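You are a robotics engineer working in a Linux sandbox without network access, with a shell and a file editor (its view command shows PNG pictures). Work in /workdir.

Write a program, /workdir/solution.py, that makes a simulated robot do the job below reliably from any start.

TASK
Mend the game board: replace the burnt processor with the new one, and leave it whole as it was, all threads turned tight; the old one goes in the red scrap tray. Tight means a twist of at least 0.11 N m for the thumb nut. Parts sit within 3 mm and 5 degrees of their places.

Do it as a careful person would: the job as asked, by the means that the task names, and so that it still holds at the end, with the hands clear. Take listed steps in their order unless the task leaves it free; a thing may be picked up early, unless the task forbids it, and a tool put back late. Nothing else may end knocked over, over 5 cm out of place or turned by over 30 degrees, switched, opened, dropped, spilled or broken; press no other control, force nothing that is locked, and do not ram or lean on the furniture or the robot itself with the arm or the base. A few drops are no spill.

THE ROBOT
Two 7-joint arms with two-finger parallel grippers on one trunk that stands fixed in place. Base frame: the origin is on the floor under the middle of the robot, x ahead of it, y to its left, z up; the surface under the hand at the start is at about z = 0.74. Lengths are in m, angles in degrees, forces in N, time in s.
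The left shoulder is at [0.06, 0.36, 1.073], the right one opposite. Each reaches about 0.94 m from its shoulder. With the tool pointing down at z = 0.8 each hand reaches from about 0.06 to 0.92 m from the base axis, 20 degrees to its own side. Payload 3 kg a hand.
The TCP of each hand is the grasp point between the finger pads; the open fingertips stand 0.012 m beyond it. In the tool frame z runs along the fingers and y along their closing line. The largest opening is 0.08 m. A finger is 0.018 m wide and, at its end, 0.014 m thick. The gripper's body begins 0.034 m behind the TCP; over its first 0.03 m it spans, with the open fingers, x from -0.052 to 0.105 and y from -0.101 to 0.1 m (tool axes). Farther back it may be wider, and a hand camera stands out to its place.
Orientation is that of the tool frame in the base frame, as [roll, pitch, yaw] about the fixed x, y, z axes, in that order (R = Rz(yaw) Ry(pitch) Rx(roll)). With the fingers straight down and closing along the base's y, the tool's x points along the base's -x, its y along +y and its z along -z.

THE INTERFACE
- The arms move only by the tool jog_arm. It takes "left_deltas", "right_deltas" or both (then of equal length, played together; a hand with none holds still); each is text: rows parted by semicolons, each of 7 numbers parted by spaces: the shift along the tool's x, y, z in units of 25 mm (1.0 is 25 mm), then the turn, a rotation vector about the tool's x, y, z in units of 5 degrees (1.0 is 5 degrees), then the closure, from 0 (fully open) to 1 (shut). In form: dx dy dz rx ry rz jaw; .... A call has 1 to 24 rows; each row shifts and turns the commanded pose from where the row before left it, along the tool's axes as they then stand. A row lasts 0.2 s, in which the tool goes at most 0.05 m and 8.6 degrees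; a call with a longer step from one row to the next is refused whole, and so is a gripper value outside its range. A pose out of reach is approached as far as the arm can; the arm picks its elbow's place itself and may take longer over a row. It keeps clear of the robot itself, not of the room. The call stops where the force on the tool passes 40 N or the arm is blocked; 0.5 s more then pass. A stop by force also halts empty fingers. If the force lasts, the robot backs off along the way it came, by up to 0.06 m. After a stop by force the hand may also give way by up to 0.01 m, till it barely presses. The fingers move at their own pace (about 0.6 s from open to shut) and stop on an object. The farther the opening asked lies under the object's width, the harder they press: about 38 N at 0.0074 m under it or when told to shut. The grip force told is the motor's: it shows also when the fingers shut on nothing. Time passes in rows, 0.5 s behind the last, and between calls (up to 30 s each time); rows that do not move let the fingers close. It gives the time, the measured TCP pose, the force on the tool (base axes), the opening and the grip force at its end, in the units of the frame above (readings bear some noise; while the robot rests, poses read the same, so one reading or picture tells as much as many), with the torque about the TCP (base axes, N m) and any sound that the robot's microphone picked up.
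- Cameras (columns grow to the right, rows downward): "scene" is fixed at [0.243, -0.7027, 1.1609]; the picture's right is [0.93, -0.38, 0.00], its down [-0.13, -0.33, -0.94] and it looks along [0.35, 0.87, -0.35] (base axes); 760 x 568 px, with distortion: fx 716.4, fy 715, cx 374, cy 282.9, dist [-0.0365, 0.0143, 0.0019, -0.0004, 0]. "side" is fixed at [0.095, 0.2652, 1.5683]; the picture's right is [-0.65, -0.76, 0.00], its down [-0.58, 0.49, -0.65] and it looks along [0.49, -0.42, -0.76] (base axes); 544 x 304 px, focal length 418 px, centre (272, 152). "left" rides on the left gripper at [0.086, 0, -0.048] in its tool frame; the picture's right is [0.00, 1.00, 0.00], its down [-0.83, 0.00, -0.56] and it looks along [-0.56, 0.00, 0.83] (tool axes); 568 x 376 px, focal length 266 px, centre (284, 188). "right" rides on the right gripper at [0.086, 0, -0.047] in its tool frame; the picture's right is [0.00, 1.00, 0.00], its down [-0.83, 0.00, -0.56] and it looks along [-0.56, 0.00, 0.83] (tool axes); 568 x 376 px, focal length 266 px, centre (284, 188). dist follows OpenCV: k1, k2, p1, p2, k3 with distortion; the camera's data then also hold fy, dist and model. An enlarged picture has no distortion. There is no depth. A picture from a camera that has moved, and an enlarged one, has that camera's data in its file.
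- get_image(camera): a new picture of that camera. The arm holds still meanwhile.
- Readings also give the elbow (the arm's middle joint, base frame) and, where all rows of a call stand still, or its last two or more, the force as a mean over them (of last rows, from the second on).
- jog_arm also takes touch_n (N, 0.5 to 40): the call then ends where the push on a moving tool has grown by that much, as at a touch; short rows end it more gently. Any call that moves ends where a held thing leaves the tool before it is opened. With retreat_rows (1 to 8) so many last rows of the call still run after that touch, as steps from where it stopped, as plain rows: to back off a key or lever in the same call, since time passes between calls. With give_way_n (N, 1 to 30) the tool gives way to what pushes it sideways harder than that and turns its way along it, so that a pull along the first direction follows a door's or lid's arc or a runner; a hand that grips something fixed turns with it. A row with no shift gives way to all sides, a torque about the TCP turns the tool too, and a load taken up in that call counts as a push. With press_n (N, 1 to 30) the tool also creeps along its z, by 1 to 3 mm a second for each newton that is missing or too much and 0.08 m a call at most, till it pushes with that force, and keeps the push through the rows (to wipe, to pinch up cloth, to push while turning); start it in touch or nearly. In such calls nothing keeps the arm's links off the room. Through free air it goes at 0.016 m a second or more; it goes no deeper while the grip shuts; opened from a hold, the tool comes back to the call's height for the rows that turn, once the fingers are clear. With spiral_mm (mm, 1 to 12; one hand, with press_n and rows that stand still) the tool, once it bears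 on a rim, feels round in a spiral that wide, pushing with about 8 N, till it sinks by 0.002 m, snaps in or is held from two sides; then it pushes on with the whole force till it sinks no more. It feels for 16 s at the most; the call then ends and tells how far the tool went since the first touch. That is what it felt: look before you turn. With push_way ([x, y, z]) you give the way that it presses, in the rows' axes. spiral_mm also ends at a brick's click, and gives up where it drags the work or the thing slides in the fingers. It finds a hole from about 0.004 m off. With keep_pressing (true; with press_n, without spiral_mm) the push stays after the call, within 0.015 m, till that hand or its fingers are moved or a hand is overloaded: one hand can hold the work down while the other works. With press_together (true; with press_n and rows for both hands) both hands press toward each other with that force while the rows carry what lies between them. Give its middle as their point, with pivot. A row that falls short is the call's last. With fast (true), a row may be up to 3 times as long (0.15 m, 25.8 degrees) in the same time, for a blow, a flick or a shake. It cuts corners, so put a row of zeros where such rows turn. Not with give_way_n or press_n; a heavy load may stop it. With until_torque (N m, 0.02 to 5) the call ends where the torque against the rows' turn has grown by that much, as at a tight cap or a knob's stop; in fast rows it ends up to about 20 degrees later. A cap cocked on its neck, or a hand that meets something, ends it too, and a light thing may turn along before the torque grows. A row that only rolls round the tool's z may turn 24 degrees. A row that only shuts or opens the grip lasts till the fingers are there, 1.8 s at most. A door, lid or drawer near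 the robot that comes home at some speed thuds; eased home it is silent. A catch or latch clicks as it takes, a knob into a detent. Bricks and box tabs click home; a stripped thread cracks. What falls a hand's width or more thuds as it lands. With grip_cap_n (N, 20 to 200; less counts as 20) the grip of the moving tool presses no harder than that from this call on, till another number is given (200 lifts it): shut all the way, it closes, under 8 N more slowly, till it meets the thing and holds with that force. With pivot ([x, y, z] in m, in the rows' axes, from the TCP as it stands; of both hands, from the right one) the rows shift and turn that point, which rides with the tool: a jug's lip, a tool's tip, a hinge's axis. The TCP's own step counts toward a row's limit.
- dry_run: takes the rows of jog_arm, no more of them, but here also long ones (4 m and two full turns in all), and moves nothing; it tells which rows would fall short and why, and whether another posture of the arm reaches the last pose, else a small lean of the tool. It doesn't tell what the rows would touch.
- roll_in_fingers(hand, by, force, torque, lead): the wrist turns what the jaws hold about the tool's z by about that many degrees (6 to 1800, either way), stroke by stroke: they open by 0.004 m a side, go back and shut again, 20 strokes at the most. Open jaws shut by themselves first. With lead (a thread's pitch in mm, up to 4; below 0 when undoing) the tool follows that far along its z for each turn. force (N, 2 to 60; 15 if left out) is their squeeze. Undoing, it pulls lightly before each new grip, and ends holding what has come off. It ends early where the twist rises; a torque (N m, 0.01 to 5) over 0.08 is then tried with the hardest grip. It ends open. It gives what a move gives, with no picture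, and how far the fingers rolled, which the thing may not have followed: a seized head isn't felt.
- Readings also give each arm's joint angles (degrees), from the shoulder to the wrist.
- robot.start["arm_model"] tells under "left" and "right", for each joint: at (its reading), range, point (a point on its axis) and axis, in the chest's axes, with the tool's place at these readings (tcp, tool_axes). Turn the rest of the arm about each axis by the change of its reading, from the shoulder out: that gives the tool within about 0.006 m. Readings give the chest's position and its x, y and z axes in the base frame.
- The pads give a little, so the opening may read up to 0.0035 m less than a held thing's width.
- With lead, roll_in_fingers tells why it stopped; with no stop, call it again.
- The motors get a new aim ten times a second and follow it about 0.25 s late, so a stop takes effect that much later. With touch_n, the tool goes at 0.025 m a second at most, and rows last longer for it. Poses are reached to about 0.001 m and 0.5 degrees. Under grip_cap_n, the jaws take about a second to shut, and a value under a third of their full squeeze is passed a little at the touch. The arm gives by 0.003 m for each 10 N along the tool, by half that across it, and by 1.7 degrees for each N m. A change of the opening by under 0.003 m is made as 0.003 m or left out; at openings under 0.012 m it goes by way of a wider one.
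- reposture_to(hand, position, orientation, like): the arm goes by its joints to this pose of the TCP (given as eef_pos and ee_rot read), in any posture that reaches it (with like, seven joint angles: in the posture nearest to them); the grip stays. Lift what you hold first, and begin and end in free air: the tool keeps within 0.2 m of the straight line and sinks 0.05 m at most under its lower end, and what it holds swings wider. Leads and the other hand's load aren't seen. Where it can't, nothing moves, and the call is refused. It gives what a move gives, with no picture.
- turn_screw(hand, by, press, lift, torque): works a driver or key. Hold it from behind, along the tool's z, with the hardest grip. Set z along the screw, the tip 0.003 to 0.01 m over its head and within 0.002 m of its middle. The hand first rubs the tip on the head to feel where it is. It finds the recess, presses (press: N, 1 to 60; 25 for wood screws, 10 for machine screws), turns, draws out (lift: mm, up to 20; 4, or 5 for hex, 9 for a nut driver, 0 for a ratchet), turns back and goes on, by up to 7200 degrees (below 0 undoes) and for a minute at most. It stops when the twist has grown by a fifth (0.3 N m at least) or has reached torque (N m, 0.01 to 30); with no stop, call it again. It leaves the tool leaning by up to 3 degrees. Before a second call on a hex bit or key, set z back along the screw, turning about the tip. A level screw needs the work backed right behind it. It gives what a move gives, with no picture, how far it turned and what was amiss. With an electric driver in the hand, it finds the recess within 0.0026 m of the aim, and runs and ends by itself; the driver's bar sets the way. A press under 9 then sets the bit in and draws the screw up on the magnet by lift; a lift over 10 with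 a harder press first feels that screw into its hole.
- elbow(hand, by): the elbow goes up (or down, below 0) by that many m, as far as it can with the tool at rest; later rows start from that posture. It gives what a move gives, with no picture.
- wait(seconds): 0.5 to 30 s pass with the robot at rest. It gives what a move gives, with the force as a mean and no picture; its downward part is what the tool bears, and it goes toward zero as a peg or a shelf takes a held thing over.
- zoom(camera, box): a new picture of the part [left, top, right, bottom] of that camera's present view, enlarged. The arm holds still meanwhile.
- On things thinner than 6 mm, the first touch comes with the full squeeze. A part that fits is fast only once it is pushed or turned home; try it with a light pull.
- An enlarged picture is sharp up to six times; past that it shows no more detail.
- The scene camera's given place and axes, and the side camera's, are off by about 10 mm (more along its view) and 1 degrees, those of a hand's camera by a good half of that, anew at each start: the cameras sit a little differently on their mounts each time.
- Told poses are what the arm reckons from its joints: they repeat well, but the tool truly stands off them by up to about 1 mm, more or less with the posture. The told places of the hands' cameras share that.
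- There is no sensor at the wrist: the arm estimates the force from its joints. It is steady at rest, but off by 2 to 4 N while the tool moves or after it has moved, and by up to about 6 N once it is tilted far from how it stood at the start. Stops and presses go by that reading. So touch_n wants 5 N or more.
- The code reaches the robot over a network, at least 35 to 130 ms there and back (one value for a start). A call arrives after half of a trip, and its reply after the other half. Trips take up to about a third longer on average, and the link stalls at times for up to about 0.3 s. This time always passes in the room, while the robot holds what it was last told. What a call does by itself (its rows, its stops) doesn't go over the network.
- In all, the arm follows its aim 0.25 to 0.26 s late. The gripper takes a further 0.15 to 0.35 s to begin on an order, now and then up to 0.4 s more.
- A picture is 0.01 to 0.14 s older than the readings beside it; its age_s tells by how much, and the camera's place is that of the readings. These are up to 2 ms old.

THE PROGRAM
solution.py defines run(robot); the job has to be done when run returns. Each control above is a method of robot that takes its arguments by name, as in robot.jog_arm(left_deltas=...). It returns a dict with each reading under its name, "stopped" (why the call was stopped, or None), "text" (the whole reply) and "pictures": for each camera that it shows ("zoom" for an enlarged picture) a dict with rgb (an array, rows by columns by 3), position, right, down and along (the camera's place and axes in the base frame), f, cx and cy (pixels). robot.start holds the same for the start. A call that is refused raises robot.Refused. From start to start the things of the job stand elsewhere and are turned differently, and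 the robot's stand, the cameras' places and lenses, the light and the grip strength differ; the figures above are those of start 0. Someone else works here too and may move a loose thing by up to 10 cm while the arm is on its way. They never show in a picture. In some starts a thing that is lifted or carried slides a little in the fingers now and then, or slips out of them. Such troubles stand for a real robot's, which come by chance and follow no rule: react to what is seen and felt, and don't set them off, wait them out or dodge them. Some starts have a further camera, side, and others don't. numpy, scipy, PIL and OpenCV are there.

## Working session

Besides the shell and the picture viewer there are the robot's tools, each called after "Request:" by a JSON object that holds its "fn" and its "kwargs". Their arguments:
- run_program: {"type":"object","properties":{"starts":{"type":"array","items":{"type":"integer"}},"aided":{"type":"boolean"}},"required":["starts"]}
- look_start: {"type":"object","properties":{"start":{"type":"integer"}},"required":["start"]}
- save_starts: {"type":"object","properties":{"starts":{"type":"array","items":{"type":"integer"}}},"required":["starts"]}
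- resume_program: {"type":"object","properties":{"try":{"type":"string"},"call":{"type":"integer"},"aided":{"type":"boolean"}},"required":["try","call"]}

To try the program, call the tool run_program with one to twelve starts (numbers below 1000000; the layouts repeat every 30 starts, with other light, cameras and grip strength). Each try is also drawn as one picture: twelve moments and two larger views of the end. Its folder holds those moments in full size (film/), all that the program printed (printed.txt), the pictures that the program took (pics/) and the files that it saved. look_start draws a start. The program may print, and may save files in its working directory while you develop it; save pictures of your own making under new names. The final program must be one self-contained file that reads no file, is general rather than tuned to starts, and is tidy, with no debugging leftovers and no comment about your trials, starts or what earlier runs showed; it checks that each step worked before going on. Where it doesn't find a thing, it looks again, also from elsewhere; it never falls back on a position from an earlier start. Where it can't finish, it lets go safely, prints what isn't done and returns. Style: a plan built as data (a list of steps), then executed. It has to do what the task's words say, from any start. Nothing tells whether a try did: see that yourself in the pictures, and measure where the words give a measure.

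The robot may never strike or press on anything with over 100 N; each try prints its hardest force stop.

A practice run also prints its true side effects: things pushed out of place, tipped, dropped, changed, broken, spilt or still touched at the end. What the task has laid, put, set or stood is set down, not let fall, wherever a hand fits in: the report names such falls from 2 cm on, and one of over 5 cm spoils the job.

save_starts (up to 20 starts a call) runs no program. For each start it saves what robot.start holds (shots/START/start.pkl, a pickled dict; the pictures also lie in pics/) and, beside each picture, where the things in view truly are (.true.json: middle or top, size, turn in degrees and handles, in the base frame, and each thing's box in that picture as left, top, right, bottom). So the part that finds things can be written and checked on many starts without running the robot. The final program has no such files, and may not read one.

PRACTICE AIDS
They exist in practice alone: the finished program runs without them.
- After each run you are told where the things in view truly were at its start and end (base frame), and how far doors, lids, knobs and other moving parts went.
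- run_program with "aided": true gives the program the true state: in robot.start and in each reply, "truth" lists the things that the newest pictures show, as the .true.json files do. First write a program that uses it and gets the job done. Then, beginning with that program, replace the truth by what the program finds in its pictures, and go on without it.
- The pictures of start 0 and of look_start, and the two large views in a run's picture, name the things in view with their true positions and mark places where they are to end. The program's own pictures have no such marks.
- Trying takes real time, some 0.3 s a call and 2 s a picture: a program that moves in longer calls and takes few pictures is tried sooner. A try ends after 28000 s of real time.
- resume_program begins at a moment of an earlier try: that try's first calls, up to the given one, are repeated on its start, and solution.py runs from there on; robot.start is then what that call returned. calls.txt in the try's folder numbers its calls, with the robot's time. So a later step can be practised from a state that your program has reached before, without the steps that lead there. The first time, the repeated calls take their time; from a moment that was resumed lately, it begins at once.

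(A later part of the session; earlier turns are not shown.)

Request:
{"fn": "run_program", "kwargs": {"starts": [301,302,303,309,311,315,317,318,320,321,324,325]}}

```text
start 301: the program ran to its end; ended at 889 s after 550 calls; force stops 0; side effects: none; picture: runs/040_start301/film.png
truly, at the start (base frame, m): game board middle [0.496, -0.065, 0.776], turned -122.0 degrees; heat sink middle [0.507, -0.048, 0.775], turned -122.0 degrees; cooling fan middle [0.506, -0.048, 0.792], turned -122.0 degrees; fan guard middle [0.507, -0.048, 0.803], turned -122.0 degrees; new processor middle [0.604, -0.427, 0.756], turned -85.0 degrees; thumb nut middle [0.5, -0.021, 0.811], turned -122.0 degrees; thumb nut middle [0.513, -0.076, 0.811], turned -122.0 degrees; burnt processor middle [0.507, -0.048, 0.761], turned -122.0 degrees; game scrap top [0.608, 0.19, 0.744], turned -86.0 degrees; red scrap tray middle [0.608, 0.19, 0.755], turned -86.0 degrees; pink spares tray middle [0.604, -0.427, 0.755], turned -85.0 degrees
truly, at the end (base frame, m): game board middle [0.496, -0.066, 0.776], turned -122.0 degrees; heat sink middle [0.506, -0.049, 0.775], turned -122.0 degrees; cooling fan middle [0.507, -0.049, 0.792], turned -122.0 degrees; fan guard middle [0.506, -0.049, 0.802], turned -122.0 degrees; new processor middle [0.507, -0.048, 0.761], turned -122.0 degrees; thumb nut middle [0.5, -0.021, 0.811], turned 76.0 degrees; thumb nut middle [0.513, -0.077, 0.811], turned -137.0 degrees; burnt processor middle [0.609, 0.19, 0.748], turned -84.0 degrees; game scrap top [0.608, 0.19, 0.744], turned -86.0 degrees; teal handheld middle [0.57, 0.56, 0.749], turned 0.0 degrees; orange t-shirt middle [0.649, -0.63, 0.77], its own corners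 (two of the hem, then the upper outer ends) [[0.571, -0.609, 0.742], [0.638, -0.659, 0.745], [0.636, -0.715, 0.741], [0.593, -0.541, 0.741]], the middle of its top edge [0.746, -0.655, 0.749], 18% lying open; pink spares tray middle [0.604, -0.427, 0.755], turned -85.0 degrees; yellow cloth middle [0.639, 0.387, 0.756], its own corners [[0.615, 0.455, 0.741], [0.564, 0.372, 0.741], [0.694, 0.267, 0.741], [0.734, 0.445, 0.741]], 34% lying open; brown mailer right inner wall middle [0.426, 0.62, 0.741], turned to 0.0 degrees (shut 90.0, open 0.0); brown mailer right lid wing middle [0.597, 0.704, 0.741], turned to 0.0 degrees (shut 90.0, open 0.0); brown mailer right back ear middle [0.51, 0.693, 0.741], turned to 0.0 degrees (shut 90.0, open 0.0)
truly, parts that move: brown mailer right inner wall turns from 90 (shut) to 0 (open) degrees: 0 at the start, 0 to 0 on the way, 0 at the end; brown mailer right lid wing turns from 90 (shut) to 0 (open) degrees: 0 at the start, 0 to 0 on the way, 0 at the end; brown mailer right back ear turns from 90 (shut) to 0 (open) degrees: 0 at the start, 0 to 0 on the way, 0 at the end; brown mailer right outer wall turns from 90 (shut) to 0 (open) degrees: -0 at the start, -0 to -0 on the way, -0 at the end; brown mailer lid turns from 90 (shut) to 0 (open) degrees: -0 at the start, -0 to -0 on the way, -0 at the end
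The board is mended.

start 302: the program ran to its end; ended at 848 s after 519 calls; force stops 0; side effects: none; picture: runs/040_start302/film.png
truly, at the start (base frame, m): game board middle [0.517, 0.112, 0.776], turned -56.0 degrees; heat sink middle [0.506, 0.129, 0.775], turned -56.0 degrees; cooling fan middle [0.506, 0.129, 0.792], turned -56.0 degrees; fan guard middle [0.506, 0.129, 0.803], turned -56.0 degrees; new processor middle [0.548, -0.217, 0.756], turned -111.0 degrees; thumb nut middle [0.478, 0.134, 0.811], turned -56.0 degrees; thumb nut middle [0.534, 0.124, 0.811], turned -56.0 degrees; burnt processor middle [0.506, 0.129, 0.761], turned -56.0 degrees; game scrap top [0.565, 0.336, 0.744], turned -100.0 degrees; red scrap tray middle [0.565, 0.336, 0.755], turned -100.0 degrees; yellow cloth middle [0.59, 0.536, 0.756], its own corners [[0.565, 0.605, 0.741], [0.514, 0.522, 0.741], [0.644, 0.417, 0.741], [0.684, 0.595, 0.741]], 34% lying open; pink spares tray middle [0.548, -0.217, 0.755], turned -111.0 degrees; game board leaflet middle [0.837, 0.139, 0.873], turned -86.0 degrees
truly, at the end (base frame, m): game board middle [0.514, 0.117, 0.776], turned -57.0 degrees; heat sink middle [0.503, 0.133, 0.775], turned -57.0 degrees; cooling fan middle [0.503, 0.133, 0.792], turned -57.0 degrees; fan guard middle [0.503, 0.133, 0.802], turned -57.0 degrees; new processor middle [0.503, 0.133, 0.761], turned -57.0 degrees; thumb nut middle [0.476, 0.139, 0.811], turned -56.0 degrees; thumb nut middle [0.531, 0.127, 0.811], turned 63.0 degrees; burnt processor middle [0.568, 0.337, 0.748], turned -102.0 degrees; game scrap top [0.565, 0.336, 0.744], turned -100.0 degrees; orange t-shirt middle [0.598, -0.48, 0.77], its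 own corners (two of the hem, then the upper outer ends) [[0.521, -0.46, 0.742], [0.588, -0.509, 0.745], [0.586, -0.566, 0.741], [0.543, -0.391, 0.741]], the middle of its top edge [0.696, -0.505, 0.749], 18% lying open; yellow cloth middle [0.59, 0.536, 0.756], its own corners [[0.565, 0.605, 0.741], [0.514, 0.522, 0.741], [0.644, 0.417, 0.741], [0.684, 0.595, 0.741]], 34% lying open; red scrap tray middle [0.565, 0.336, 0.755], turned -100.0 degrees; teal handheld middle [0.52, 0.71, 0.749], turned 0.0 degrees; pink spares tray middle [0.548, -0.217, 0.755], turned -111.0 degrees; brown mailer right inner wall middle [0.376, 0.769, 0.741], turned to 0.0 degrees (shut 90.0, open 0.0); brown mailer right lid wing middle [0.547, 0.854, 0.741], turned to 0.0 degrees (shut 90.0, open 0.0)
truly, parts that move: brown mailer right inner wall turns from 90 (shut) to 0 (open) degrees: 0 at the start, 0 to 0 on the way, 0 at the end; brown mailer right lid wing turns from 90 (shut) to 0 (open) degrees: 0 at the start, 0 to 0 on the way, 0 at the end; brown mailer right back ear turns from 90 (shut) to 0 (open) degrees: 0 at the start, 0 to 0 on the way, 0 at the end
The board is mended.

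start 303: the program ran to its end; ended at 899 s after 540 calls; force stops 0; side effects: none; picture: runs/040_start303/film.png
truly, at the start (base frame, m): game board middle [0.687, 0.074, 0.776], turned -108.0 degrees; heat sink middle [0.693, 0.093, 0.775], turned -108.0 degrees; cooling fan middle [0.693, 0.094, 0.792], turned -108.0 degrees; fan guard middle [0.693, 0.094, 0.803], turned -108.0 degrees; new processor middle [0.759, -0.268, 0.756], turned -108.0 degrees; thumb nut middle [0.68, 0.119, 0.811], turned -108.0 degrees; thumb nut middle [0.706, 0.068, 0.811], turned -108.0 degrees; game scrap top [0.741, 0.287, 0.744], turned -85.0 degrees; pink spares tray middle [0.759, -0.268, 0.755], turned -108.0 degrees; red scrap tray middle [0.741, 0.287, 0.755], turned -85.0 degrees; yellow cloth middle [0.79, 0.486, 0.756], its own corners [[0.765, 0.555, 0.741], [0.714, 0.472, 0.741], [0.844, 0.367, 0.741], [0.884, 0.545, 0.741]], 34% lying open; orange t-shirt middle [0.798, -0.53, 0.77], its own corners (two of the hem, then the upper outer ends) [[0.721, -0.51, 0.742], [0.788, -0.559, 0.745], [0.786, -0.616, 0.741], [0.743, -0.441, 0.741]], the middle of its top edge [0.896, -0.555, 0.749], 18% lying open
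truly, at the end (base frame, m): game board middle [0.687, 0.075, 0.776], turned -108.0 degrees; heat sink middle [0.693, 0.094, 0.775], turned -109.0 degrees; cooling fan middle [0.693, 0.094, 0.792], turned -108.0 degrees; fan guard middle [0.694, 0.094, 0.802], turned -109.0 degrees; new processor middle [0.693, 0.095, 0.761], turned -109.0 degrees; thumb nut middle [0.68, 0.12, 0.811], turned -25.0 degrees; thumb nut middle [0.706, 0.069, 0.811], turned 104.0 degrees; burnt processor middle [0.742, 0.285, 0.748], turned -84.0 degrees; game scrap top [0.741, 0.287, 0.744], turned -85.0 degrees; orange t-shirt middle [0.798, -0.53, 0.77], its own corners (two of the hem, then the upper outer ends) [[0.721, -0.51, 0.742], [0.788, -0.559, 0.745], [0.786, -0.616, 0.741], [0.743, -0.441, 0.741]], the middle of its top edge [0.896, -0.555, 0.749], 18% lying open; teal handheld middle [0.72, 0.66, 0.749], turned 0.0 degrees; yellow cloth middle [0.79, 0.486, 0.756], its own corners [[0.765, 0.555, 0.741], [0.714, 0.472, 0.741], [0.844, 0.367, 0.741], [0.884, 0.545, 0.741]], 34% lying open; brown mailer right inner wall middle [0.576, 0.719, 0.741], turned to 0.0 degrees (shut 90.0, open 0.0); brown mailer right wall top middle [0.576, 0.752, 0.741], turned to 0.0 degrees (shut 90.0, open 0.0); brown mailer right outer wall middle [0.576, 0.784, 0.741], turned to -0.0 degrees (shut 90.0, open 0.0); red scrap tray middle [0.741, 0.287, 0.755], turned -85.0 degrees
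truly, parts that move: brown mailer right inner wall turns from 90 (shut) to 0 (open) degrees: 0 at the start, 0 to 0 on the way, 0 at the end; brown mailer right wall top turns from 90 (shut) to 0 (open) degrees: 0 at the start, 0 to 0 on the way, 0 at the end; brown mailer right outer wall turns from 90 (shut) to 0 (open) degrees: -0 at the start, -0 to -0 on the way, -0 at the end; brown mailer right back ear turns from 90 (shut) to 0 (open) degrees: 0 at the start, 0 to 0 on the way, 0 at the end
The board is mended.

start 309: the program ran to its end; ended at 928 s after 588 calls; force stops 0; side effects: none; picture: runs/040_start309/film.png
truly, at the start (base frame, m): game board middle [0.72, 0.02, 0.776], turned -95.0 degrees; heat sink middle [0.722, 0.04, 0.775], turned -95.0 degrees; cooling fan middle [0.722, 0.04, 0.792], turned -95.0 degrees; fan guard middle [0.722, 0.04, 0.803], turned -95.0 degrees; new processor middle [0.746, -0.316, 0.756], turned -93.0 degrees; thumb nut middle [0.704, 0.062, 0.811], turned -95.0 degrees; thumb nut middle [0.74, 0.018, 0.811], turned -95.0 degrees; burnt processor middle [0.722, 0.04, 0.761], turned -95.0 degrees; game scrap top [0.751, 0.214, 0.744], turned -81.0 degrees; pink spares tray middle [0.746, -0.316, 0.755], turned -93.0 degrees; red scrap tray middle [0.751, 0.214, 0.755], turned -81.0 degrees; orange t-shirt middle [0.798, -0.58, 0.77], its own corners (two of the hem, then the upper outer ends) [[0.721, -0.56, 0.742], [0.788, -0.609, 0.745], [0.786, -0.666, 0.741], [0.743, -0.491, 0.741]], the middle of its top edge [0.896, -0.605, 0.749], 18% lying open
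truly, at the end (base frame, m): game board middle [0.719, 0.021, 0.776], turned -95.0 degrees; heat sink middle [0.721, 0.041, 0.775], turned -95.0 degrees; cooling fan middle [0.721, 0.041, 0.792], turned -95.0 degrees; fan guard middle [0.722, 0.041, 0.802], turned -95.0 degrees; new processor middle [0.721, 0.041, 0.761], turned -95.0 degrees; thumb nut middle [0.703, 0.063, 0.811], turned -154.0 degrees; thumb nut middle [0.739, 0.019, 0.811], turned -21.0 degrees; burnt processor middle [0.754, 0.215, 0.748], turned -84.0 degrees; game scrap top [0.751, 0.214, 0.744], turned -81.0 degrees; brown mailer right inner wall middle [0.576, 0.669, 0.741], turned to 0.0 degrees (shut 90.0, open 0.0); teal handheld middle [0.72, 0.61, 0.749], turned 0.0 degrees; orange t-shirt middle [0.798, -0.58, 0.77], its own corners (two of the hem, then the upper outer ends) [[0.721, -0.56, 0.742], [0.788, -0.609, 0.745], [0.786, -0.666, 0.741], [0.743, -0.491, 0.741]], the middle of its top edge [0.896, -0.605, 0.749], 18% lying open; yellow cloth middle [0.79, 0.436, 0.756], its own corners [[0.765, 0.505, 0.741], [0.714, 0.422, 0.741], [0.844, 0.317, 0.741], [0.884, 0.495, 0.741]], 34% lying open; pink spares tray middle [0.746, -0.316, 0.755], turned -93.0 degrees; brown mailer right lid wing middle [0.747, 0.754, 0.741], turned to 0.0 degrees (shut 90.0, open 0.0); red scrap tray middle [0.751, 0.214, 0.755], turned -81.0 degrees
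truly, parts that move: brown mailer right inner wall turns from 90 (shut) to 0 (open) degrees: 0 at the start, 0 to 0 on the way, 0 at the end; brown mailer right lid wing turns from 90 (shut) to 0 (open) degrees: 0 at the start, 0 to 0 on the way, 0 at the end; brown mailer right outer wall turns from 90 (shut) to 0 (open) degrees: -0 at the start, -0 to -0 on the way, -0 at the end; brown mailer right back ear turns from 90 (shut) to 0 (open) degrees: 0 at the start, 0 to 0 on the way, 0 at the end
  trouble: the fan guard slipped out of the hand
The board is mended.

start 311: the program ran to its end; ended at 1119 s after 674 calls; force stops 0; side effects: none; picture: runs/040_start311/film.png
truly, at the start (base frame, m): game board middle [0.52, -0.096, 0.776], turned -105.0 degrees; heat sink middle [0.526, -0.077, 0.775], turned -105.0 degrees; cooling fan middle [0.526, -0.077, 0.792], turned -105.0 degrees; fan guard middle [0.526, -0.076, 0.803], turned -105.0 degrees; new processor middle [0.608, -0.37, 0.756], turned -97.0 degrees; thumb nut middle [0.512, -0.052, 0.811], turned -105.0 degrees; thumb nut middle [0.54, -0.101, 0.811], turned -105.0 degrees; burnt processor middle [0.526, -0.077, 0.761], turned -105.0 degrees; game scrap top [0.593, 0.203, 0.744], turned -82.0 degrees; pink spares tray middle [0.608, -0.37, 0.755], turned -97.0 degrees; red scrap tray middle [0.593, 0.203, 0.755], turned -82.0 degrees; game board leaflet middle [0.832, -0.185, 0.873], turned -75.0 degrees; yellow cloth middle [0.639, 0.387, 0.756], its own corners [[0.615, 0.455, 0.741], [0.564, 0.372, 0.741], [0.694, 0.267, 0.741], [0.734, 0.445, 0.741]], 34% lying open; orange t-shirt middle [0.649, -0.63, 0.77], its own corners (two of the hem, then the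 upper outer ends) [[0.571, -0.609, 0.742], [0.638, -0.659, 0.745], [0.636, -0.715, 0.741], [0.593, -0.541, 0.741]], the middle of its top edge [0.746, -0.655, 0.749], 18% lying open
truly, at the end (base frame, m): game board middle [0.519, -0.096, 0.776], turned -105.0 degrees; heat sink middle [0.525, -0.076, 0.775], turned -106.0 degrees; cooling fan middle [0.525, -0.076, 0.792], turned -105.0 degrees; fan guard middle [0.524, -0.077, 0.802], turned -105.0 degrees; new processor middle [0.524, -0.076, 0.761], turned -106.0 degrees; thumb nut middle [0.51, -0.052, 0.811], turned 70.0 degrees; thumb nut middle [0.538, -0.101, 0.811], turned 127.0 degrees; burnt processor middle [0.594, 0.203, 0.748], turned -84.0 degrees; game scrap top [0.593, 0.203, 0.744], turned -82.0 degrees; orange t-shirt middle [0.649, -0.63, 0.77], its own corners (two of the hem, then the upper outer ends) [[0.571, -0.609, 0.742], [0.638, -0.659, 0.745], [0.636, -0.715, 0.741], [0.593, -0.541, 0.741]], the middle of its top edge [0.746, -0.655, 0.749], 18% lying open; yellow cloth middle [0.639, 0.387, 0.756], its own corners [[0.615, 0.455, 0.741], [0.564, 0.372, 0.741], [0.694, 0.267, 0.741], [0.734, 0.445, 0.741]], 34% lying open; pink spares tray middle [0.608, -0.37, 0.755], turned -97.0 degrees; red scrap tray middle [0.593, 0.203, 0.755], turned -82.0 degrees; game board leaflet middle [0.832, -0.185, 0.873], turned -75.0 degrees
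truly, parts that move: brown mailer right inner wall turns from 90 (shut) to 0 (open) degrees: 0 at the start, 0 to 0 on the way, 0 at the end; brown mailer right lid wing turns from 90 (shut) to 0 (open) degrees: 0 at the start, 0 to 0 on the way, 0 at the end; brown mailer right back ear turns from 90 (shut) to 0 (open) degrees: 0 at the start, 0 to 0 on the way, 0 at the end; brown mailer right wall top turns from 90 (shut) to 0 (open) degrees: 0 at the start, 0 to 0 on the way, 0 at the end; brown mailer right outer wall turns from 90 (shut) to 0 (open) degrees: -0 at the start, -0 to -0 on the way, -0 at the end
  trouble: the second nut slipped out of the hand
  trouble: the fan guard slipped out of the hand
  trouble: the fan guard slipped out of the hand
  trouble: the first nut has shifted in the fingers
The board is mended.

start 315: the program ran to its end; ended at 887 s after 553 calls; force stops 0; side effects: none; picture: runs/040_start315/film.png
truly, at the start (base frame, m): game board middle [0.729, 0.084, 0.776], turned -79.0 degrees; heat sink middle [0.726, 0.104, 0.775], turned -79.0 degrees; cooling fan middle [0.725, 0.104, 0.792], turned -79.0 degrees; fan guard middle [0.725, 0.104, 0.803], turned -79.0 degrees; new processor middle [0.707, -0.226, 0.756], turned -62.0 degrees; thumb nut middle [0.702, 0.12, 0.811], turned -79.0 degrees; thumb nut middle [0.749, 0.088, 0.811], turned -79.0 degrees; burnt processor middle [0.726, 0.104, 0.761], turned -79.0 degrees; game scrap top [0.722, 0.294, 0.744], turned -62.0 degrees; pink spares tray middle [0.707, -0.226, 0.755], turned -62.0 degrees; red scrap tray middle [0.722, 0.294, 0.755], turned -62.0 degrees; yellow cloth middle [0.739, 0.537, 0.756], its own corners [[0.715,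 0.605, 0.741], [0.664, 0.522, 0.741], [0.794, 0.417, 0.741], [0.834, 0.595, 0.741]], 34% lying open; orange t-shirt middle [0.749, -0.48, 0.77], its own corners (two of the hem, then the upper outer ends) [[0.671, -0.459, 0.742], [0.738, -0.509, 0.745], [0.736, -0.565, 0.741], [0.693, -0.391, 0.741]], the middle of its top edge [0.846, -0.505, 0.749], 18% lying open; game board leaflet middle [0.952, -0.078, 0.873], turned -86.0 degrees
truly, at the end (base frame, m): game board middle [0.728, 0.086, 0.776], turned -79.0 degrees; heat sink middle [0.724, 0.104, 0.775], turned -79.0 degrees; cooling fan middle [0.725, 0.106, 0.792], turned -79.0 degrees; fan guard middle [0.725, 0.105, 0.802], turned -79.0 degrees; new processor middle [0.725, 0.105, 0.761], turned -79.0 degrees; thumb nut middle [0.701, 0.121, 0.811], turned -138.0 degrees; thumb nut middle [0.748, 0.089, 0.811], turned 158.0 degrees; burnt processor middle [0.724, 0.293, 0.748], turned -65.0 degrees; game scrap top [0.722, 0.294, 0.744], turned -62.0 degrees; orange t-shirt middle [0.749, -0.48, 0.77], its own corners (two of the hem, then the upper outer ends) [[0.671, -0.459, 0.742], [0.738, -0.509, 0.745], [0.736, -0.565, 0.741], [0.693, -0.391, 0.741]], the middle of its top edge [0.846, -0.505, 0.749], 18% lying open; yellow cloth middle [0.739, 0.537, 0.756], its own corners [[0.715, 0.605, 0.741], [0.664, 0.522, 0.741], [0.794, 0.417, 0.741], [0.834, 0.595, 0.741]], 34% lying open; teal handheld middle [0.67, 0.71, 0.749], turned 0.0 degrees; brown mailer right inner wall middle [0.526, 0.77, 0.741], turned to 0.0 degrees (shut 90.0, open 0.0); red scrap tray middle [0.722, 0.294, 0.755], turned -62.0 degrees; brown mailer right wall top middle [0.526, 0.802, 0.741], turned to 0.0 degrees (shut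 90.0, open 0.0); brown mailer right outer wall middle [0.526, 0.835, 0.741], turned to -0.0 degrees (shut 90.0, open 0.0)
truly, parts that move: brown mailer right inner wall turns from 90 (shut) to 0 (open) degrees: 0 at the start, 0 to 0 on the way, 0 at the end; brown mailer right wall top turns from 90 (shut) to 0 (open) degrees: 0 at the start, 0 to 0 on the way, 0 at the end; brown mailer right outer wall turns from 90 (shut) to 0 (open) degrees: -0 at the start, -0 to -0 on the way, -0 at the end; brown mailer right back ear turns from 90 (shut) to 0 (open) degrees: 0 at the start, 0 to 0 on the way, 0 at the end
The board is mended.

start 317: the program ran to its end; ended at 893 s after 551 calls; force stops 0; side effects: none; picture: runs/040_start317/film.png
truly, at the start (base frame, m): game board middle [0.596, -0.047, 0.776], turned -136.0 degrees; heat sink middle [0.61, -0.033, 0.775], turned -136.0 degrees; cooling fan middle [0.61, -0.033, 0.792], turned -136.0 degrees; fan guard middle [0.611, -0.033, 0.803], turned -136.0 degrees; new processor middle [0.604, -0.249, 0.756], turned -92.0 degrees; thumb nut middle [0.611, -0.005, 0.811], turned -136.0 degrees; thumb nut middle [0.61, -0.062, 0.811], turned -136.0 degrees; burnt processor middle [0.61, -0.033, 0.761], turned -136.0 degrees; game scrap top [0.61, 0.274, 0.744], turned -74.0 degrees; red scrap tray middle [0.61, 0.274, 0.755], turned -74.0 degrees; pink spares tray middle [0.604, -0.249, 0.755], turned -92.0 degrees; orange t-shirt middle [0.649, -0.53, 0.77], its own corners (two of the hem, then the upper outer ends) [[0.571, -0.509, 0.742], [0.638, -0.559, 0.745], [0.636, -0.615, 0.741], [0.593, -0.441, 0.741]], the middle of its top edge [0.746, -0.555, 0.749], 18%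 lying open; yellow cloth middle [0.639, 0.487, 0.756], its own corners [[0.615, 0.555, 0.741], [0.564, 0.472, 0.741], [0.694, 0.367, 0.741], [0.734, 0.545, 0.741]], 34% lying open
truly, at the end (base frame, m): game board middle [0.596, -0.045, 0.776], turned -135.0 degrees; heat sink middle [0.61, -0.03, 0.775], turned -135.0 degrees; cooling fan middle [0.61, -0.03, 0.792], turned -135.0 degrees; fan guard middle [0.611, -0.031, 0.802], turned -135.0 degrees; new processor middle [0.61, -0.031, 0.761], turned -135.0 degrees; thumb nut middle [0.61, -0.003, 0.811], turned -128.0 degrees; thumb nut middle [0.61, -0.059, 0.811], turned 79.0 degrees; burnt processor middle [0.613, 0.273, 0.748], turned -71.0 degrees; game scrap top [0.61, 0.274, 0.744], turned -74.0 degrees; orange t-shirt middle [0.649, -0.53, 0.77], its own corners (two of the hem, then the upper outer ends) [[0.571, -0.509, 0.742], [0.638, -0.559, 0.745], [0.636, -0.615, 0.741], [0.593, -0.441, 0.741]], the middle of its top edge [0.746, -0.555, 0.749], 18% lying open; yellow cloth middle [0.639, 0.487, 0.756], its own corners [[0.615, 0.555, 0.741], [0.564, 0.472, 0.741], [0.694, 0.367, 0.741], [0.734, 0.545, 0.741]], 34% lying open; red scrap tray middle [0.61, 0.274, 0.755], turned -74.0 degrees; brown mailer right inner wall middle [0.426, 0.72, 0.741], turned to 0.0 degrees (shut 90.0, open 0.0); pink spares tray middle [0.604, -0.249, 0.755], turned -92.0 degrees; brown mailer right outer wall middle [0.426, 0.785, 0.741], turned to -0.0 degrees (shut 90.0, open 0.0); brown mailer right front ear middle [0.341, 0.793, 0.741], turned to -0.0 degrees (shut 90.0, open 0.0)
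truly, parts that move: brown mailer right inner wall turns from 90 (shut) to 0 (open) degrees: 0 at the start, 0 to 0 on the way, 0 at the end; brown mailer right outer wall turns from 90 (shut) to 0 (open) degrees: -0 at the start, -0 to -0 on the way, -0 at the end; brown mailer right front ear turns from 90 (shut) to 0 (open) degrees: -0 at the start, -0 to -0 on the way, -0 at the end
The board is mended.

start 318: the program ran to its end; ended at 890 s after 575 calls; force stops 0; side effects: none; picture: runs/040_start318/film.png
truly, at the start (base frame, m): game board middle [0.607, 0.041, 0.776], turned -49.0 degrees; heat sink middle [0.594, 0.056, 0.775], turned -49.0 degrees; cooling fan middle [0.593, 0.056, 0.792], turned -49.0 degrees; fan guard middle [0.593, 0.056, 0.803], turned -49.0 degrees; new processor middle [0.692, -0.216, 0.756], turned -93.0 degrees; thumb nut middle [0.565, 0.058, 0.811], turned -49.0 degrees; thumb nut middle [0.622, 0.054, 0.811], turned -49.0 degrees; burnt processor middle [0.594, 0.056, 0.761], turned -49.0 degrees; game scrap top [0.688, 0.36, 0.744], turned -104.0 degrees; red scrap tray middle [0.688, 0.36, 0.755], turned -104.0 degrees; pink spares tray middle [0.692, -0.216, 0.755], turned -93.0 degrees; yellow cloth middle [0.74, 0.536, 0.756], its own corners [[0.715, 0.605, 0.741], [0.664, 0.522, 0.741], [0.794, 0.417, 0.741], [0.834, 0.595, 0.741]], 34% lying open
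truly, at the end (base frame, m): game board middle [0.605, 0.041, 0.776], turned -49.0 degrees; heat sink middle [0.592, 0.056, 0.775], turned -50.0 degrees; cooling fan middle [0.593, 0.057, 0.792], turned -50.0 degrees; fan guard middle [0.592, 0.057, 0.802], turned -49.0 degrees; new processor middle [0.592, 0.057, 0.761], turned -50.0 degrees; thumb nut middle [0.564, 0.059, 0.811], turned -57.0 degrees; thumb nut middle [0.621, 0.054, 0.811], turned 20.0 degrees; burnt processor middle [0.689, 0.359, 0.748], turned -103.0 degrees; game scrap top [0.688, 0.36, 0.744], turned -104.0 degrees; orange t-shirt middle [0.748, -0.48, 0.77], its own corners (two of the hem, then the upper outer ends) [[0.671, -0.46, 0.742], [0.738, -0.509, 0.745], [0.736, -0.566, 0.741], [0.693, -0.391, 0.741]], the middle of its top edge [0.846, -0.505, 0.749], 18% lying open; yellow cloth middle [0.74, 0.536, 0.756], its own corners [[0.715, 0.605, 0.741], [0.664, 0.522, 0.741], [0.794, 0.417, 0.741], [0.834, 0.595, 0.741]], 34% lying open; red scrap tray middle [0.688, 0.36, 0.755], turned -104.0 degrees; teal handheld middle [0.67, 0.71, 0.749], turned 0.0 degrees; brown mailer right inner wall middle [0.526, 0.769, 0.741], turned to 0.0 degrees (shut 90.0, open 0.0); brown mailer right wall top middle [0.526, 0.802, 0.741], turned to 0.0 degrees (shut 90.0, open 0.0); brown mailer right outer wall middle [0.526, 0.834, 0.741], turned to -0.0 degrees (shut 90.0, open 0.0)
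truly, parts that move: brown mailer right inner wall turns from 90 (shut) to 0 (open) degrees: 0 at the start, 0 to 0 on the way, 0 at the end; brown mailer right wall top turns from 90 (shut) to 0 (open) degrees: 0 at the start, 0 to 0 on the way, 0 at the end; brown mailer right outer wall turns from 90 (shut) to 0 (open) degrees: -0 at the start, -0 to -0 on the way, -0 at the end; brown mailer right back ear turns from 90 (shut) to 0 (open) degrees: 0 at the start, 0 to 0 on the way, 0 at the end
  trouble: the second nut slipped out of the hand
  trouble: the second nut doesn't come free
  trouble: the hand can't get down to the heat sink
The board is mended.

start 320: the program ran to its end; ended at 888 s after 532 calls; force stops 0; side effects: none; picture: runs/040_start320/film.png
truly, at the start (base frame, m): game board middle [0.685, -0.094, 0.776], turned -132.0 degrees; heat sink middle [0.698, -0.079, 0.775], turned -132.0 degrees; cooling fan middle [0.698, -0.079, 0.792], turned -132.0 degrees; fan guard middle [0.699, -0.078, 0.803], turned -132.0 degrees; new processor middle [0.696, -0.378, 0.756], turned -105.0 degrees; thumb nut middle [0.697, -0.051, 0.811], turned -132.0 degrees; thumb nut middle [0.7, -0.107, 0.811], turned -132.0 degrees; burnt processor middle [0.698, -0.079, 0.761], turned -132.0 degrees; game scrap top [0.688, 0.163, 0.744], turned -75.0 degrees; pink spares tray middle [0.696, -0.378, 0.755], turned -105.0 degrees; red scrap tray middle [0.688, 0.163, 0.755], turned -75.0 degrees; orange t-shirt middle [0.749, -0.58, 0.77], its own corners (two of the hem, then the upper outer ends) [[0.671, -0.559, 0.742], [0.738, -0.609, 0.745], [0.736, -0.665, 0.741], [0.693, -0.491, 0.741]], the middle of its top edge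 [0.846, -0.605, 0.749], 18% lying open
truly, at the end (base frame, m): game board middle [0.685, -0.094, 0.776], turned -133.0 degrees; heat sink middle [0.699, -0.078, 0.775], turned -132.0 degrees; cooling fan middle [0.699, -0.079, 0.792], turned -132.0 degrees; fan guard middle [0.699, -0.078, 0.802], turned -133.0 degrees; new processor middle [0.698, -0.078, 0.761], turned -133.0 degrees; thumb nut middle [0.697, -0.051, 0.811], turned 50.0 degrees; thumb nut middle [0.699, -0.107, 0.811], turned -173.0 degrees; burnt processor middle [0.69, 0.164, 0.748], turned -78.0 degrees; game scrap top [0.688, 0.163, 0.744], turned -75.0 degrees; teal handheld middle [0.67, 0.61, 0.749], turned 0.0 degrees; orange t-shirt middle [0.749, -0.58, 0.77], its own corners (two of the hem, then the upper outer ends) [[0.671, -0.559, 0.742], [0.738, -0.609, 0.745], [0.736, -0.665, 0.741], [0.693, -0.491, 0.741]], the middle of its top edge [0.846, -0.605, 0.749], 18% lying open; brown mailer right inner wall middle [0.526, 0.67, 0.741], turned to 0.0 degrees (shut 90.0, open 0.0); yellow cloth middle [0.739, 0.437, 0.756], its own corners [[0.715, 0.505, 0.741], [0.664, 0.422, 0.741], [0.794, 0.317, 0.741], [0.834, 0.495, 0.741]], 34% lying open; pink spares tray middle [0.696, -0.378, 0.755], turned -105.0 degrees; brown mailer right outer wall middle [0.526, 0.735, 0.741], turned to -0.0 degrees (shut 90.0, open 0.0); brown mailer right back ear middle [0.61, 0.743, 0.741], turned to 0.0 degrees (shut 90.0, open 0.0)
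truly, parts that move: brown mailer right inner wall turns from 90 (shut) to 0 (open) degrees: 0 at the start, 0 to 0 on the way, 0 at the end; brown mailer right outer wall turns from 90 (shut) to 0 (open) degrees: -0 at the start, -0 to -0 on the way, -0 at the end; brown mailer right back ear turns from 90 (shut) to 0 (open) degrees: 0 at the start, 0 to 0 on the way, 0 at the end; brown mailer right lid wing turns from 90 (shut) to 0 (open) degrees: 0 at the start, 0 to 0 on the way, 0 at the end; brown mailer right front ear turns from 90 (shut) to 0 (open) degrees: -0 at the start, -0 to -0 on the way, -0 at the end
The board is mended.

start 321: the program ran to its end; ended at 844 s after 526 calls; force stops 0; side effects: none; picture: runs/040_start321/film.png
truly, at the start (base frame, m): game board middle [0.457, -0.155, 0.776], turned -93.0 degrees; heat sink middle [0.458, -0.135, 0.775], turned -93.0 degrees; cooling fan middle [0.458, -0.135, 0.792], turned -93.0 degrees; fan guard middle [0.458, -0.135, 0.803], turned -93.0 degrees; new processor middle [0.545, -0.406, 0.756], turned -58.0 degrees; thumb nut middle [0.44, -0.114, 0.811], turned -93.0 degrees; thumb nut middle [0.477, -0.157, 0.811], turned -93.0 degrees; game scrap top [0.553, 0.116, 0.744], turned -78.0 degrees; red scrap tray middle [0.553, 0.116, 0.755], turned -78.0 degrees; pink spares tray middle [0.545, -0.406, 0.755], turned -58.0 degrees; game board leaflet middle [0.739, -0.238, 0.873], turned -88.0 degrees; yellow cloth middle [0.589, 0.387, 0.756], its own corners [[0.565, 0.455, 0.741], [0.514, 0.372, 0.741], [0.644, 0.267, 0.741], [0.684, 0.445, 0.741]], 34% lying open; orange t-shirt middle [0.599, -0.63, 0.77], its own corners (two of the hem, then the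 upper outer ends) [[0.521, -0.609, 0.742], [0.588, -0.659, 0.745], [0.586, -0.715, 0.741], [0.543, -0.541, 0.741]], the middle of its top edge [0.696, -0.655, 0.749], 18% lying open
truly, at the end (base frame, m): game board middle [0.456, -0.156, 0.776], turned -94.0 degrees; heat sink middle [0.458, -0.135, 0.775], turned -94.0 degrees; cooling fan middle [0.458, -0.136, 0.792], turned -94.0 degrees; fan guard middle [0.458, -0.135, 0.802], turned -94.0 degrees; new processor middle [0.458, -0.136, 0.761], turned -94.0 degrees; thumb nut middle [0.439, -0.114, 0.811], turned 157.0 degrees; thumb nut middle [0.476, -0.157, 0.811], turned 109.0 degrees; burnt processor middle [0.555, 0.115, 0.748], turned -78.0 degrees; game scrap top [0.553, 0.116, 0.744], turned -78.0 degrees; orange t-shirt middle [0.599, -0.63, 0.77], its own corners (two of the hem, then the upper outer ends) [[0.521, -0.609, 0.742], [0.588, -0.659, 0.745], [0.586, -0.715, 0.741], [0.543, -0.541, 0.741]], the middle of its top edge [0.696, -0.655, 0.749], 18% lying open; teal handheld middle [0.52, 0.56, 0.749], turned 0.0 degrees; yellow cloth middle [0.589, 0.387, 0.756], its own corners [[0.565, 0.455, 0.741], [0.514, 0.372, 0.741], [0.644, 0.267, 0.741], [0.684, 0.445, 0.741]], 34% lying open; pink spares tray middle [0.545, -0.406, 0.755], turned -58.0 degrees; brown mailer right lid wing middle [0.547, 0.704, 0.741], turned to 0.0 degrees (shut 90.0, open 0.0); game board leaflet middle [0.739, -0.238, 0.873], turned -88.0 degrees; brown mailer lid middle [0.546, 0.81, 0.741], turned to -0.0 degrees (shut 90.0, open 0.0)
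truly, parts that move: brown mailer right lid wing turns from 90 (shut) to 0 (open) degrees: 0 at the start, 0 to 0 on the way, 0 at the end; brown mailer right back ear turns from 90 (shut) to 0 (open) degrees: 0 at the start, 0 to 0 on the way, 0 at the end; brown mailer right inner wall turns from 90 (shut) to 0 (open) degrees: 0 at the start, 0 to 0 on the way, 0 at the end; brown mailer right wall top turns from 90 (shut) to 0 (open) degrees: 0 at the start, 0 to 0 on the way, 0 at the end; brown mailer right outer wall turns from 90 (shut) to 0 (open) degrees: -0 at the start, -0 to -0 on the way, -0 at the end; brown mailer lid turns from 90 (shut) to 0 (open) degrees: -0 at the start, -0 to -0 on the way, -0 at the end
The board is mended.

start 324: the program ran to its end; ended at 860 s after 520 calls; force stops 0; side effects: none; picture: runs/040_start324/film.png
truly, at the start (base frame, m): game board middle [0.653, -0.108, 0.776], turned -109.0 degrees; heat sink middle [0.66, -0.089, 0.775], turned -109.0 degrees; cooling fan middle [0.659, -0.089, 0.792], turned -109.0 degrees; fan guard middle [0.66, -0.089, 0.803], turned -109.0 degrees; new processor middle [0.709, -0.344, 0.756], turned -108.0 degrees; thumb nut middle [0.647, -0.064, 0.811], turned -109.0 degrees; thumb nut middle [0.672, -0.115, 0.811], turned -109.0 degrees; game scrap top [0.699, 0.171, 0.744], turned -87.0 degrees; pink spares tray middle [0.709, -0.344, 0.755], turned -108.0 degrees; red scrap tray middle [0.699, 0.171, 0.755], turned -87.0 degrees; orange t-shirt middle [0.749, -0.63, 0.77], its own corners (two of the hem, then the upper outer ends) [[0.671, -0.609, 0.742], [0.738, -0.659, 0.745], [0.736, -0.715, 0.741], [0.693, -0.541, 0.741]], the middle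 of its top edge [0.846, -0.655, 0.749], 18% lying open
truly, at the end (base frame, m): game board middle [0.651, -0.109, 0.776], turned -109.0 degrees; heat sink middle [0.658, -0.09, 0.775], turned -109.0 degrees; cooling fan middle [0.659, -0.09, 0.792], turned -109.0 degrees; fan guard middle [0.657, -0.09, 0.802], turned -109.0 degrees; new processor middle [0.657, -0.09, 0.761], turned -110.0 degrees; thumb nut middle [0.645, -0.065, 0.811], turned -26.0 degrees; thumb nut middle [0.67, -0.116, 0.811], turned 119.0 degrees; burnt processor middle [0.699, 0.173, 0.748], turned -90.0 degrees; game scrap top [0.699, 0.171, 0.744], turned -87.0 degrees; orange t-shirt middle [0.749, -0.63, 0.77], its own corners (two of the hem, then the upper outer ends) [[0.671, -0.609, 0.742], [0.738, -0.659, 0.745], [0.736, -0.715, 0.741], [0.693, -0.541, 0.741]], the middle of its top edge [0.846, -0.655, 0.749], 18% lying open; yellow cloth middle [0.739, 0.387, 0.756], its own corners [[0.715, 0.455, 0.741], [0.664, 0.372, 0.741], [0.794, 0.267, 0.741], [0.834, 0.445, 0.741]], 34% lying open; pink spares tray middle [0.709, -0.344, 0.755], turned -108.0 degrees; red scrap tray middle [0.699, 0.171, 0.755], turned -87.0 degrees
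truly, parts that move: brown mailer right inner wall turns from 90 (shut) to 0 (open) degrees: 0 at the start, 0 to 0 on the way, 0 at the end; brown mailer right lid wing turns from 90 (shut) to 0 (open) degrees: 0 at the start, 0 to 0 on the way, 0 at the end; brown mailer tuck flap turns from 90 (shut) to 0 (open) degrees: -0 at the start, -0 to -0 on the way, -0 at the end
The board is mended.

start 325: the program ran to its end; ended at 1047 s after 598 calls; force stops 0; side effects: none; picture: runs/040_start325/film.png
truly, at the start (base frame, m): game board middle [0.488, -0.122, 0.776], turned -32.0 degrees; heat sink middle [0.471, -0.112, 0.775], turned -32.0 degrees; cooling fan middle [0.471, -0.112, 0.792], turned -32.0 degrees; fan guard middle [0.471, -0.112, 0.803], turned -32.0 degrees; new processor middle [0.605, -0.356, 0.756], turned -85.0 degrees; thumb nut middle [0.443, -0.118, 0.811], turned -32.0 degrees; thumb nut middle [0.499, -0.106, 0.811], turned -32.0 degrees; game scrap top [0.601, 0.23, 0.744], turned -94.0 degrees; pink spares tray middle [0.605, -0.356, 0.755], turned -85.0 degrees; orange t-shirt middle [0.649, -0.58, 0.77], its own corners (two of the hem, then the upper outer ends) [[0.571, -0.559, 0.742], [0.638, -0.609, 0.745], [0.636, -0.665, 0.741], [0.593, -0.491, 0.741]], the middle of its top edge [0.746, -0.605, 0.749], 18% lying open; red scrap tray middle [0.601, 0.23, 0.755], turned -94.0 degrees
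truly, at the end (base frame, m): game board middle [0.488, -0.122, 0.776], turned -32.0 degrees; heat sink middle [0.471, -0.112, 0.775], turned -32.0 degrees; cooling fan middle [0.47, -0.111, 0.792], turned -32.0 degrees; fan guard middle [0.47, -0.111, 0.802], turned -32.0 degrees; thumb nut middle [0.443, -0.118, 0.811], turned -52.0 degrees; thumb nut middle [0.498, -0.106, 0.811], turned 53.0 degrees; burnt processor middle [0.604, 0.231, 0.748], turned -66.0 degrees; game scrap top [0.601, 0.23, 0.744], turned -94.0 degrees; orange t-shirt middle [0.649, -0.58, 0.77], its own corners (two of the hem, then the upper outer ends) [[0.571, -0.559, 0.742], [0.638, -0.609, 0.745], [0.636, -0.665, 0.741], [0.593, -0.491, 0.741]], the middle of its top edge [0.746, -0.605, 0.749], 18% lying open; yellow cloth middle [0.639, 0.437, 0.756], its own corners [[0.615, 0.505, 0.741], [0.564, 0.422, 0.741], [0.694, 0.317, 0.741], [0.734, 0.495, 0.741]], 34% lying open; teal handheld middle [0.57, 0.61, 0.749], turned 0.0 degrees; pink spares tray middle [0.605, -0.356, 0.755], turned -85.0 degrees; brown mailer right inner wall middle [0.426, 0.67, 0.741], turned to 0.0 degrees (shut 90.0, open 0.0); brown mailer right back ear middle [0.51, 0.743, 0.741], turned to 0.0 degrees (shut 90.0, open 0.0); brown mailer right lid wing middle [0.597, 0.754, 0.741], turned to 0.0 degrees (shut 90.0, open 0.0); red scrap tray middle [0.601, 0.23, 0.755], turned -94.0 degrees
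truly, parts that move: brown mailer right inner wall turns from 90 (shut) to 0 (open) degrees: 0 at the start, 0 to 0 on the way, 0 at the end; brown mailer right back ear turns from 90 (shut) to 0 (open) degrees: 0 at the start, 0 to 0 on the way, 0 at the end; brown mailer right lid wing turns from 90 (shut) to 0 (open) degrees: 0 at the start, 0 to 0 on the way, 0 at the end; brown mailer lid turns from 90 (shut) to 0 (open) degrees: -0 at the start, -0 to -0 on the way, -0 at the end; brown mailer tuck flap turns from 90 (shut) to 0 (open) degrees: -0 at the start, -0 to -0 on the way, -0 at the end
  trouble: the burnt processor slipped out of the hand
  trouble: the grip missed the fan guard
  trouble: the fan guard slipped out of the hand
The board is mended.
```

```bash
cd /workdir; md5sum solution.py dev/final_040.py; ls runs/040_start325 runs/040_start325/film; ls runs/040_start325/pics | wc -l; ls runs/040_start325/pics | tail -5; sed -n 1,5p runs/040_start325/calls.txt | cut -c1-200
```

```text
bc34da213ac519e73895539a6959fa78  solution.py
bc34da213ac519e73895539a6959fa78  dev/final_040.py
runs/040_start325:
calls.txt
film
film.png
pics
printed.txt
solution.py

runs/040_start325/film:
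00_0s.png
01_49s.png
02_73s.png
03_116s.png
04_167s.png
05_265s.png
06_333s.png
07_463s.png
08_571s.png
09_787s.png
10_922s.png
11_1047s.png
252
610_zoom.png
629_right.json
629_right.png
630_zoom.json
630_zoom.png
1 1.8 s jog_arm
2 3.3 s jog_arm
3 4.2 s jog_arm
4 4.3 s get_image
5 15.0 s jog_arm
```

View /workdir/runs/040_start325/film.png

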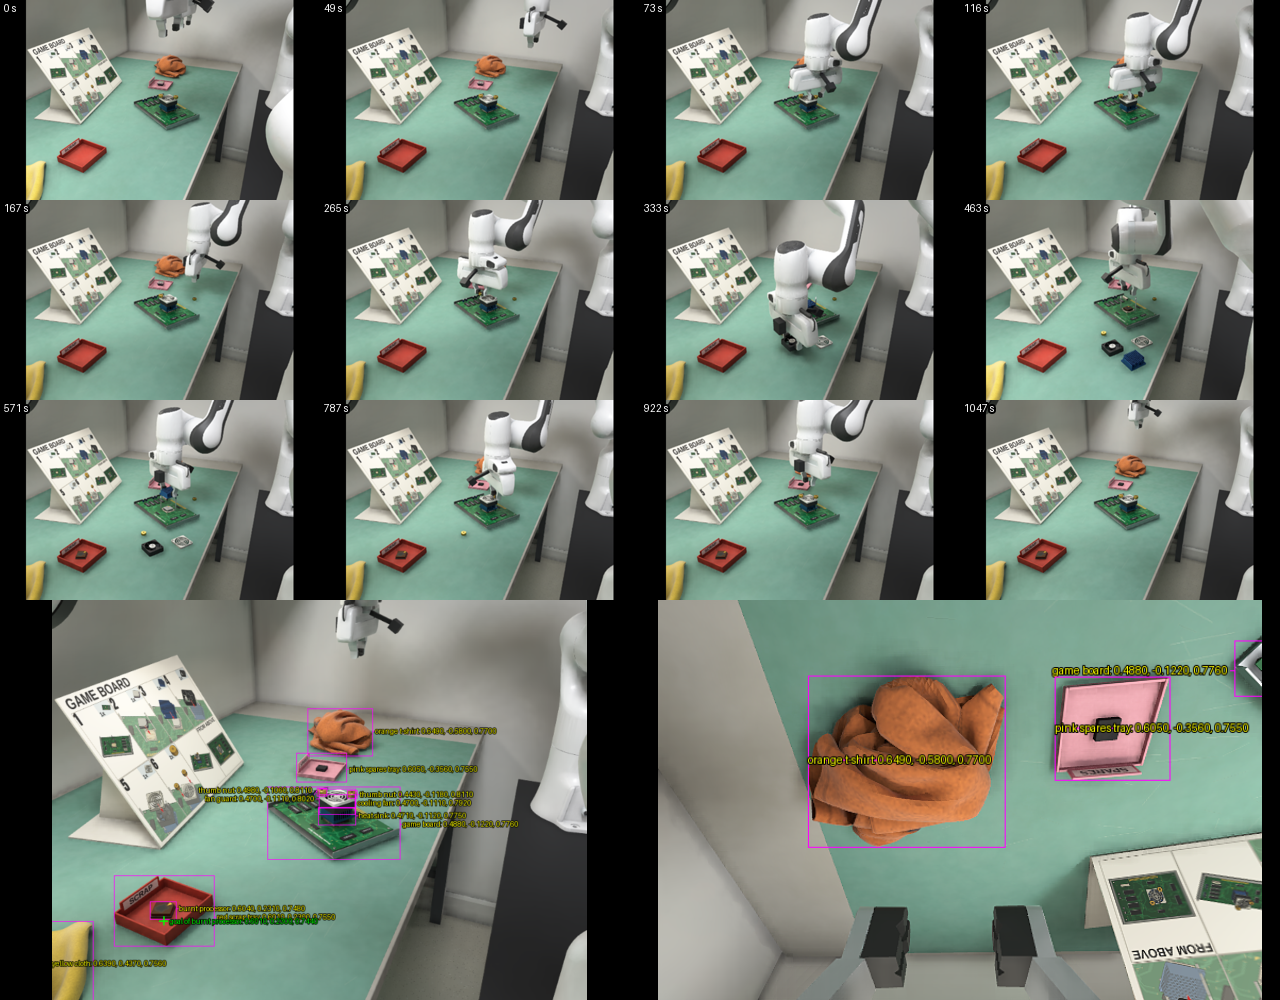

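```bash
cd /workdir; md5sum solution.py dev/final_040.py; wc -l solution.py; for s in 309 311 318 325; do echo "== $s"; cat runs/040_start$s/printed.txt | tail -30; done
```

```text
bc34da213ac519e73895539a6959fa78  solution.py
bc34da213ac519e73895539a6959fa78  dev/final_040.py
1740 solution.py
== 309
  trouble: the fan guard slipped out of the hand
The board is mended.
== 311
  trouble: the second nut slipped out of the hand
  trouble: the fan guard slipped out of the hand
  trouble: the fan guard slipped out of the hand
  trouble: the first nut has shifted in the fingers
The board is mended.
== 318
  trouble: the second nut slipped out of the hand
  trouble: the second nut doesn't come free
  trouble: the hand can't get down to the heat sink
The board is mended.
== 325
  trouble: the burnt processor slipped out of the hand
  trouble: the grip missed the fan guard
  trouble: the fan guard slipped out of the hand
The board is mended.
```

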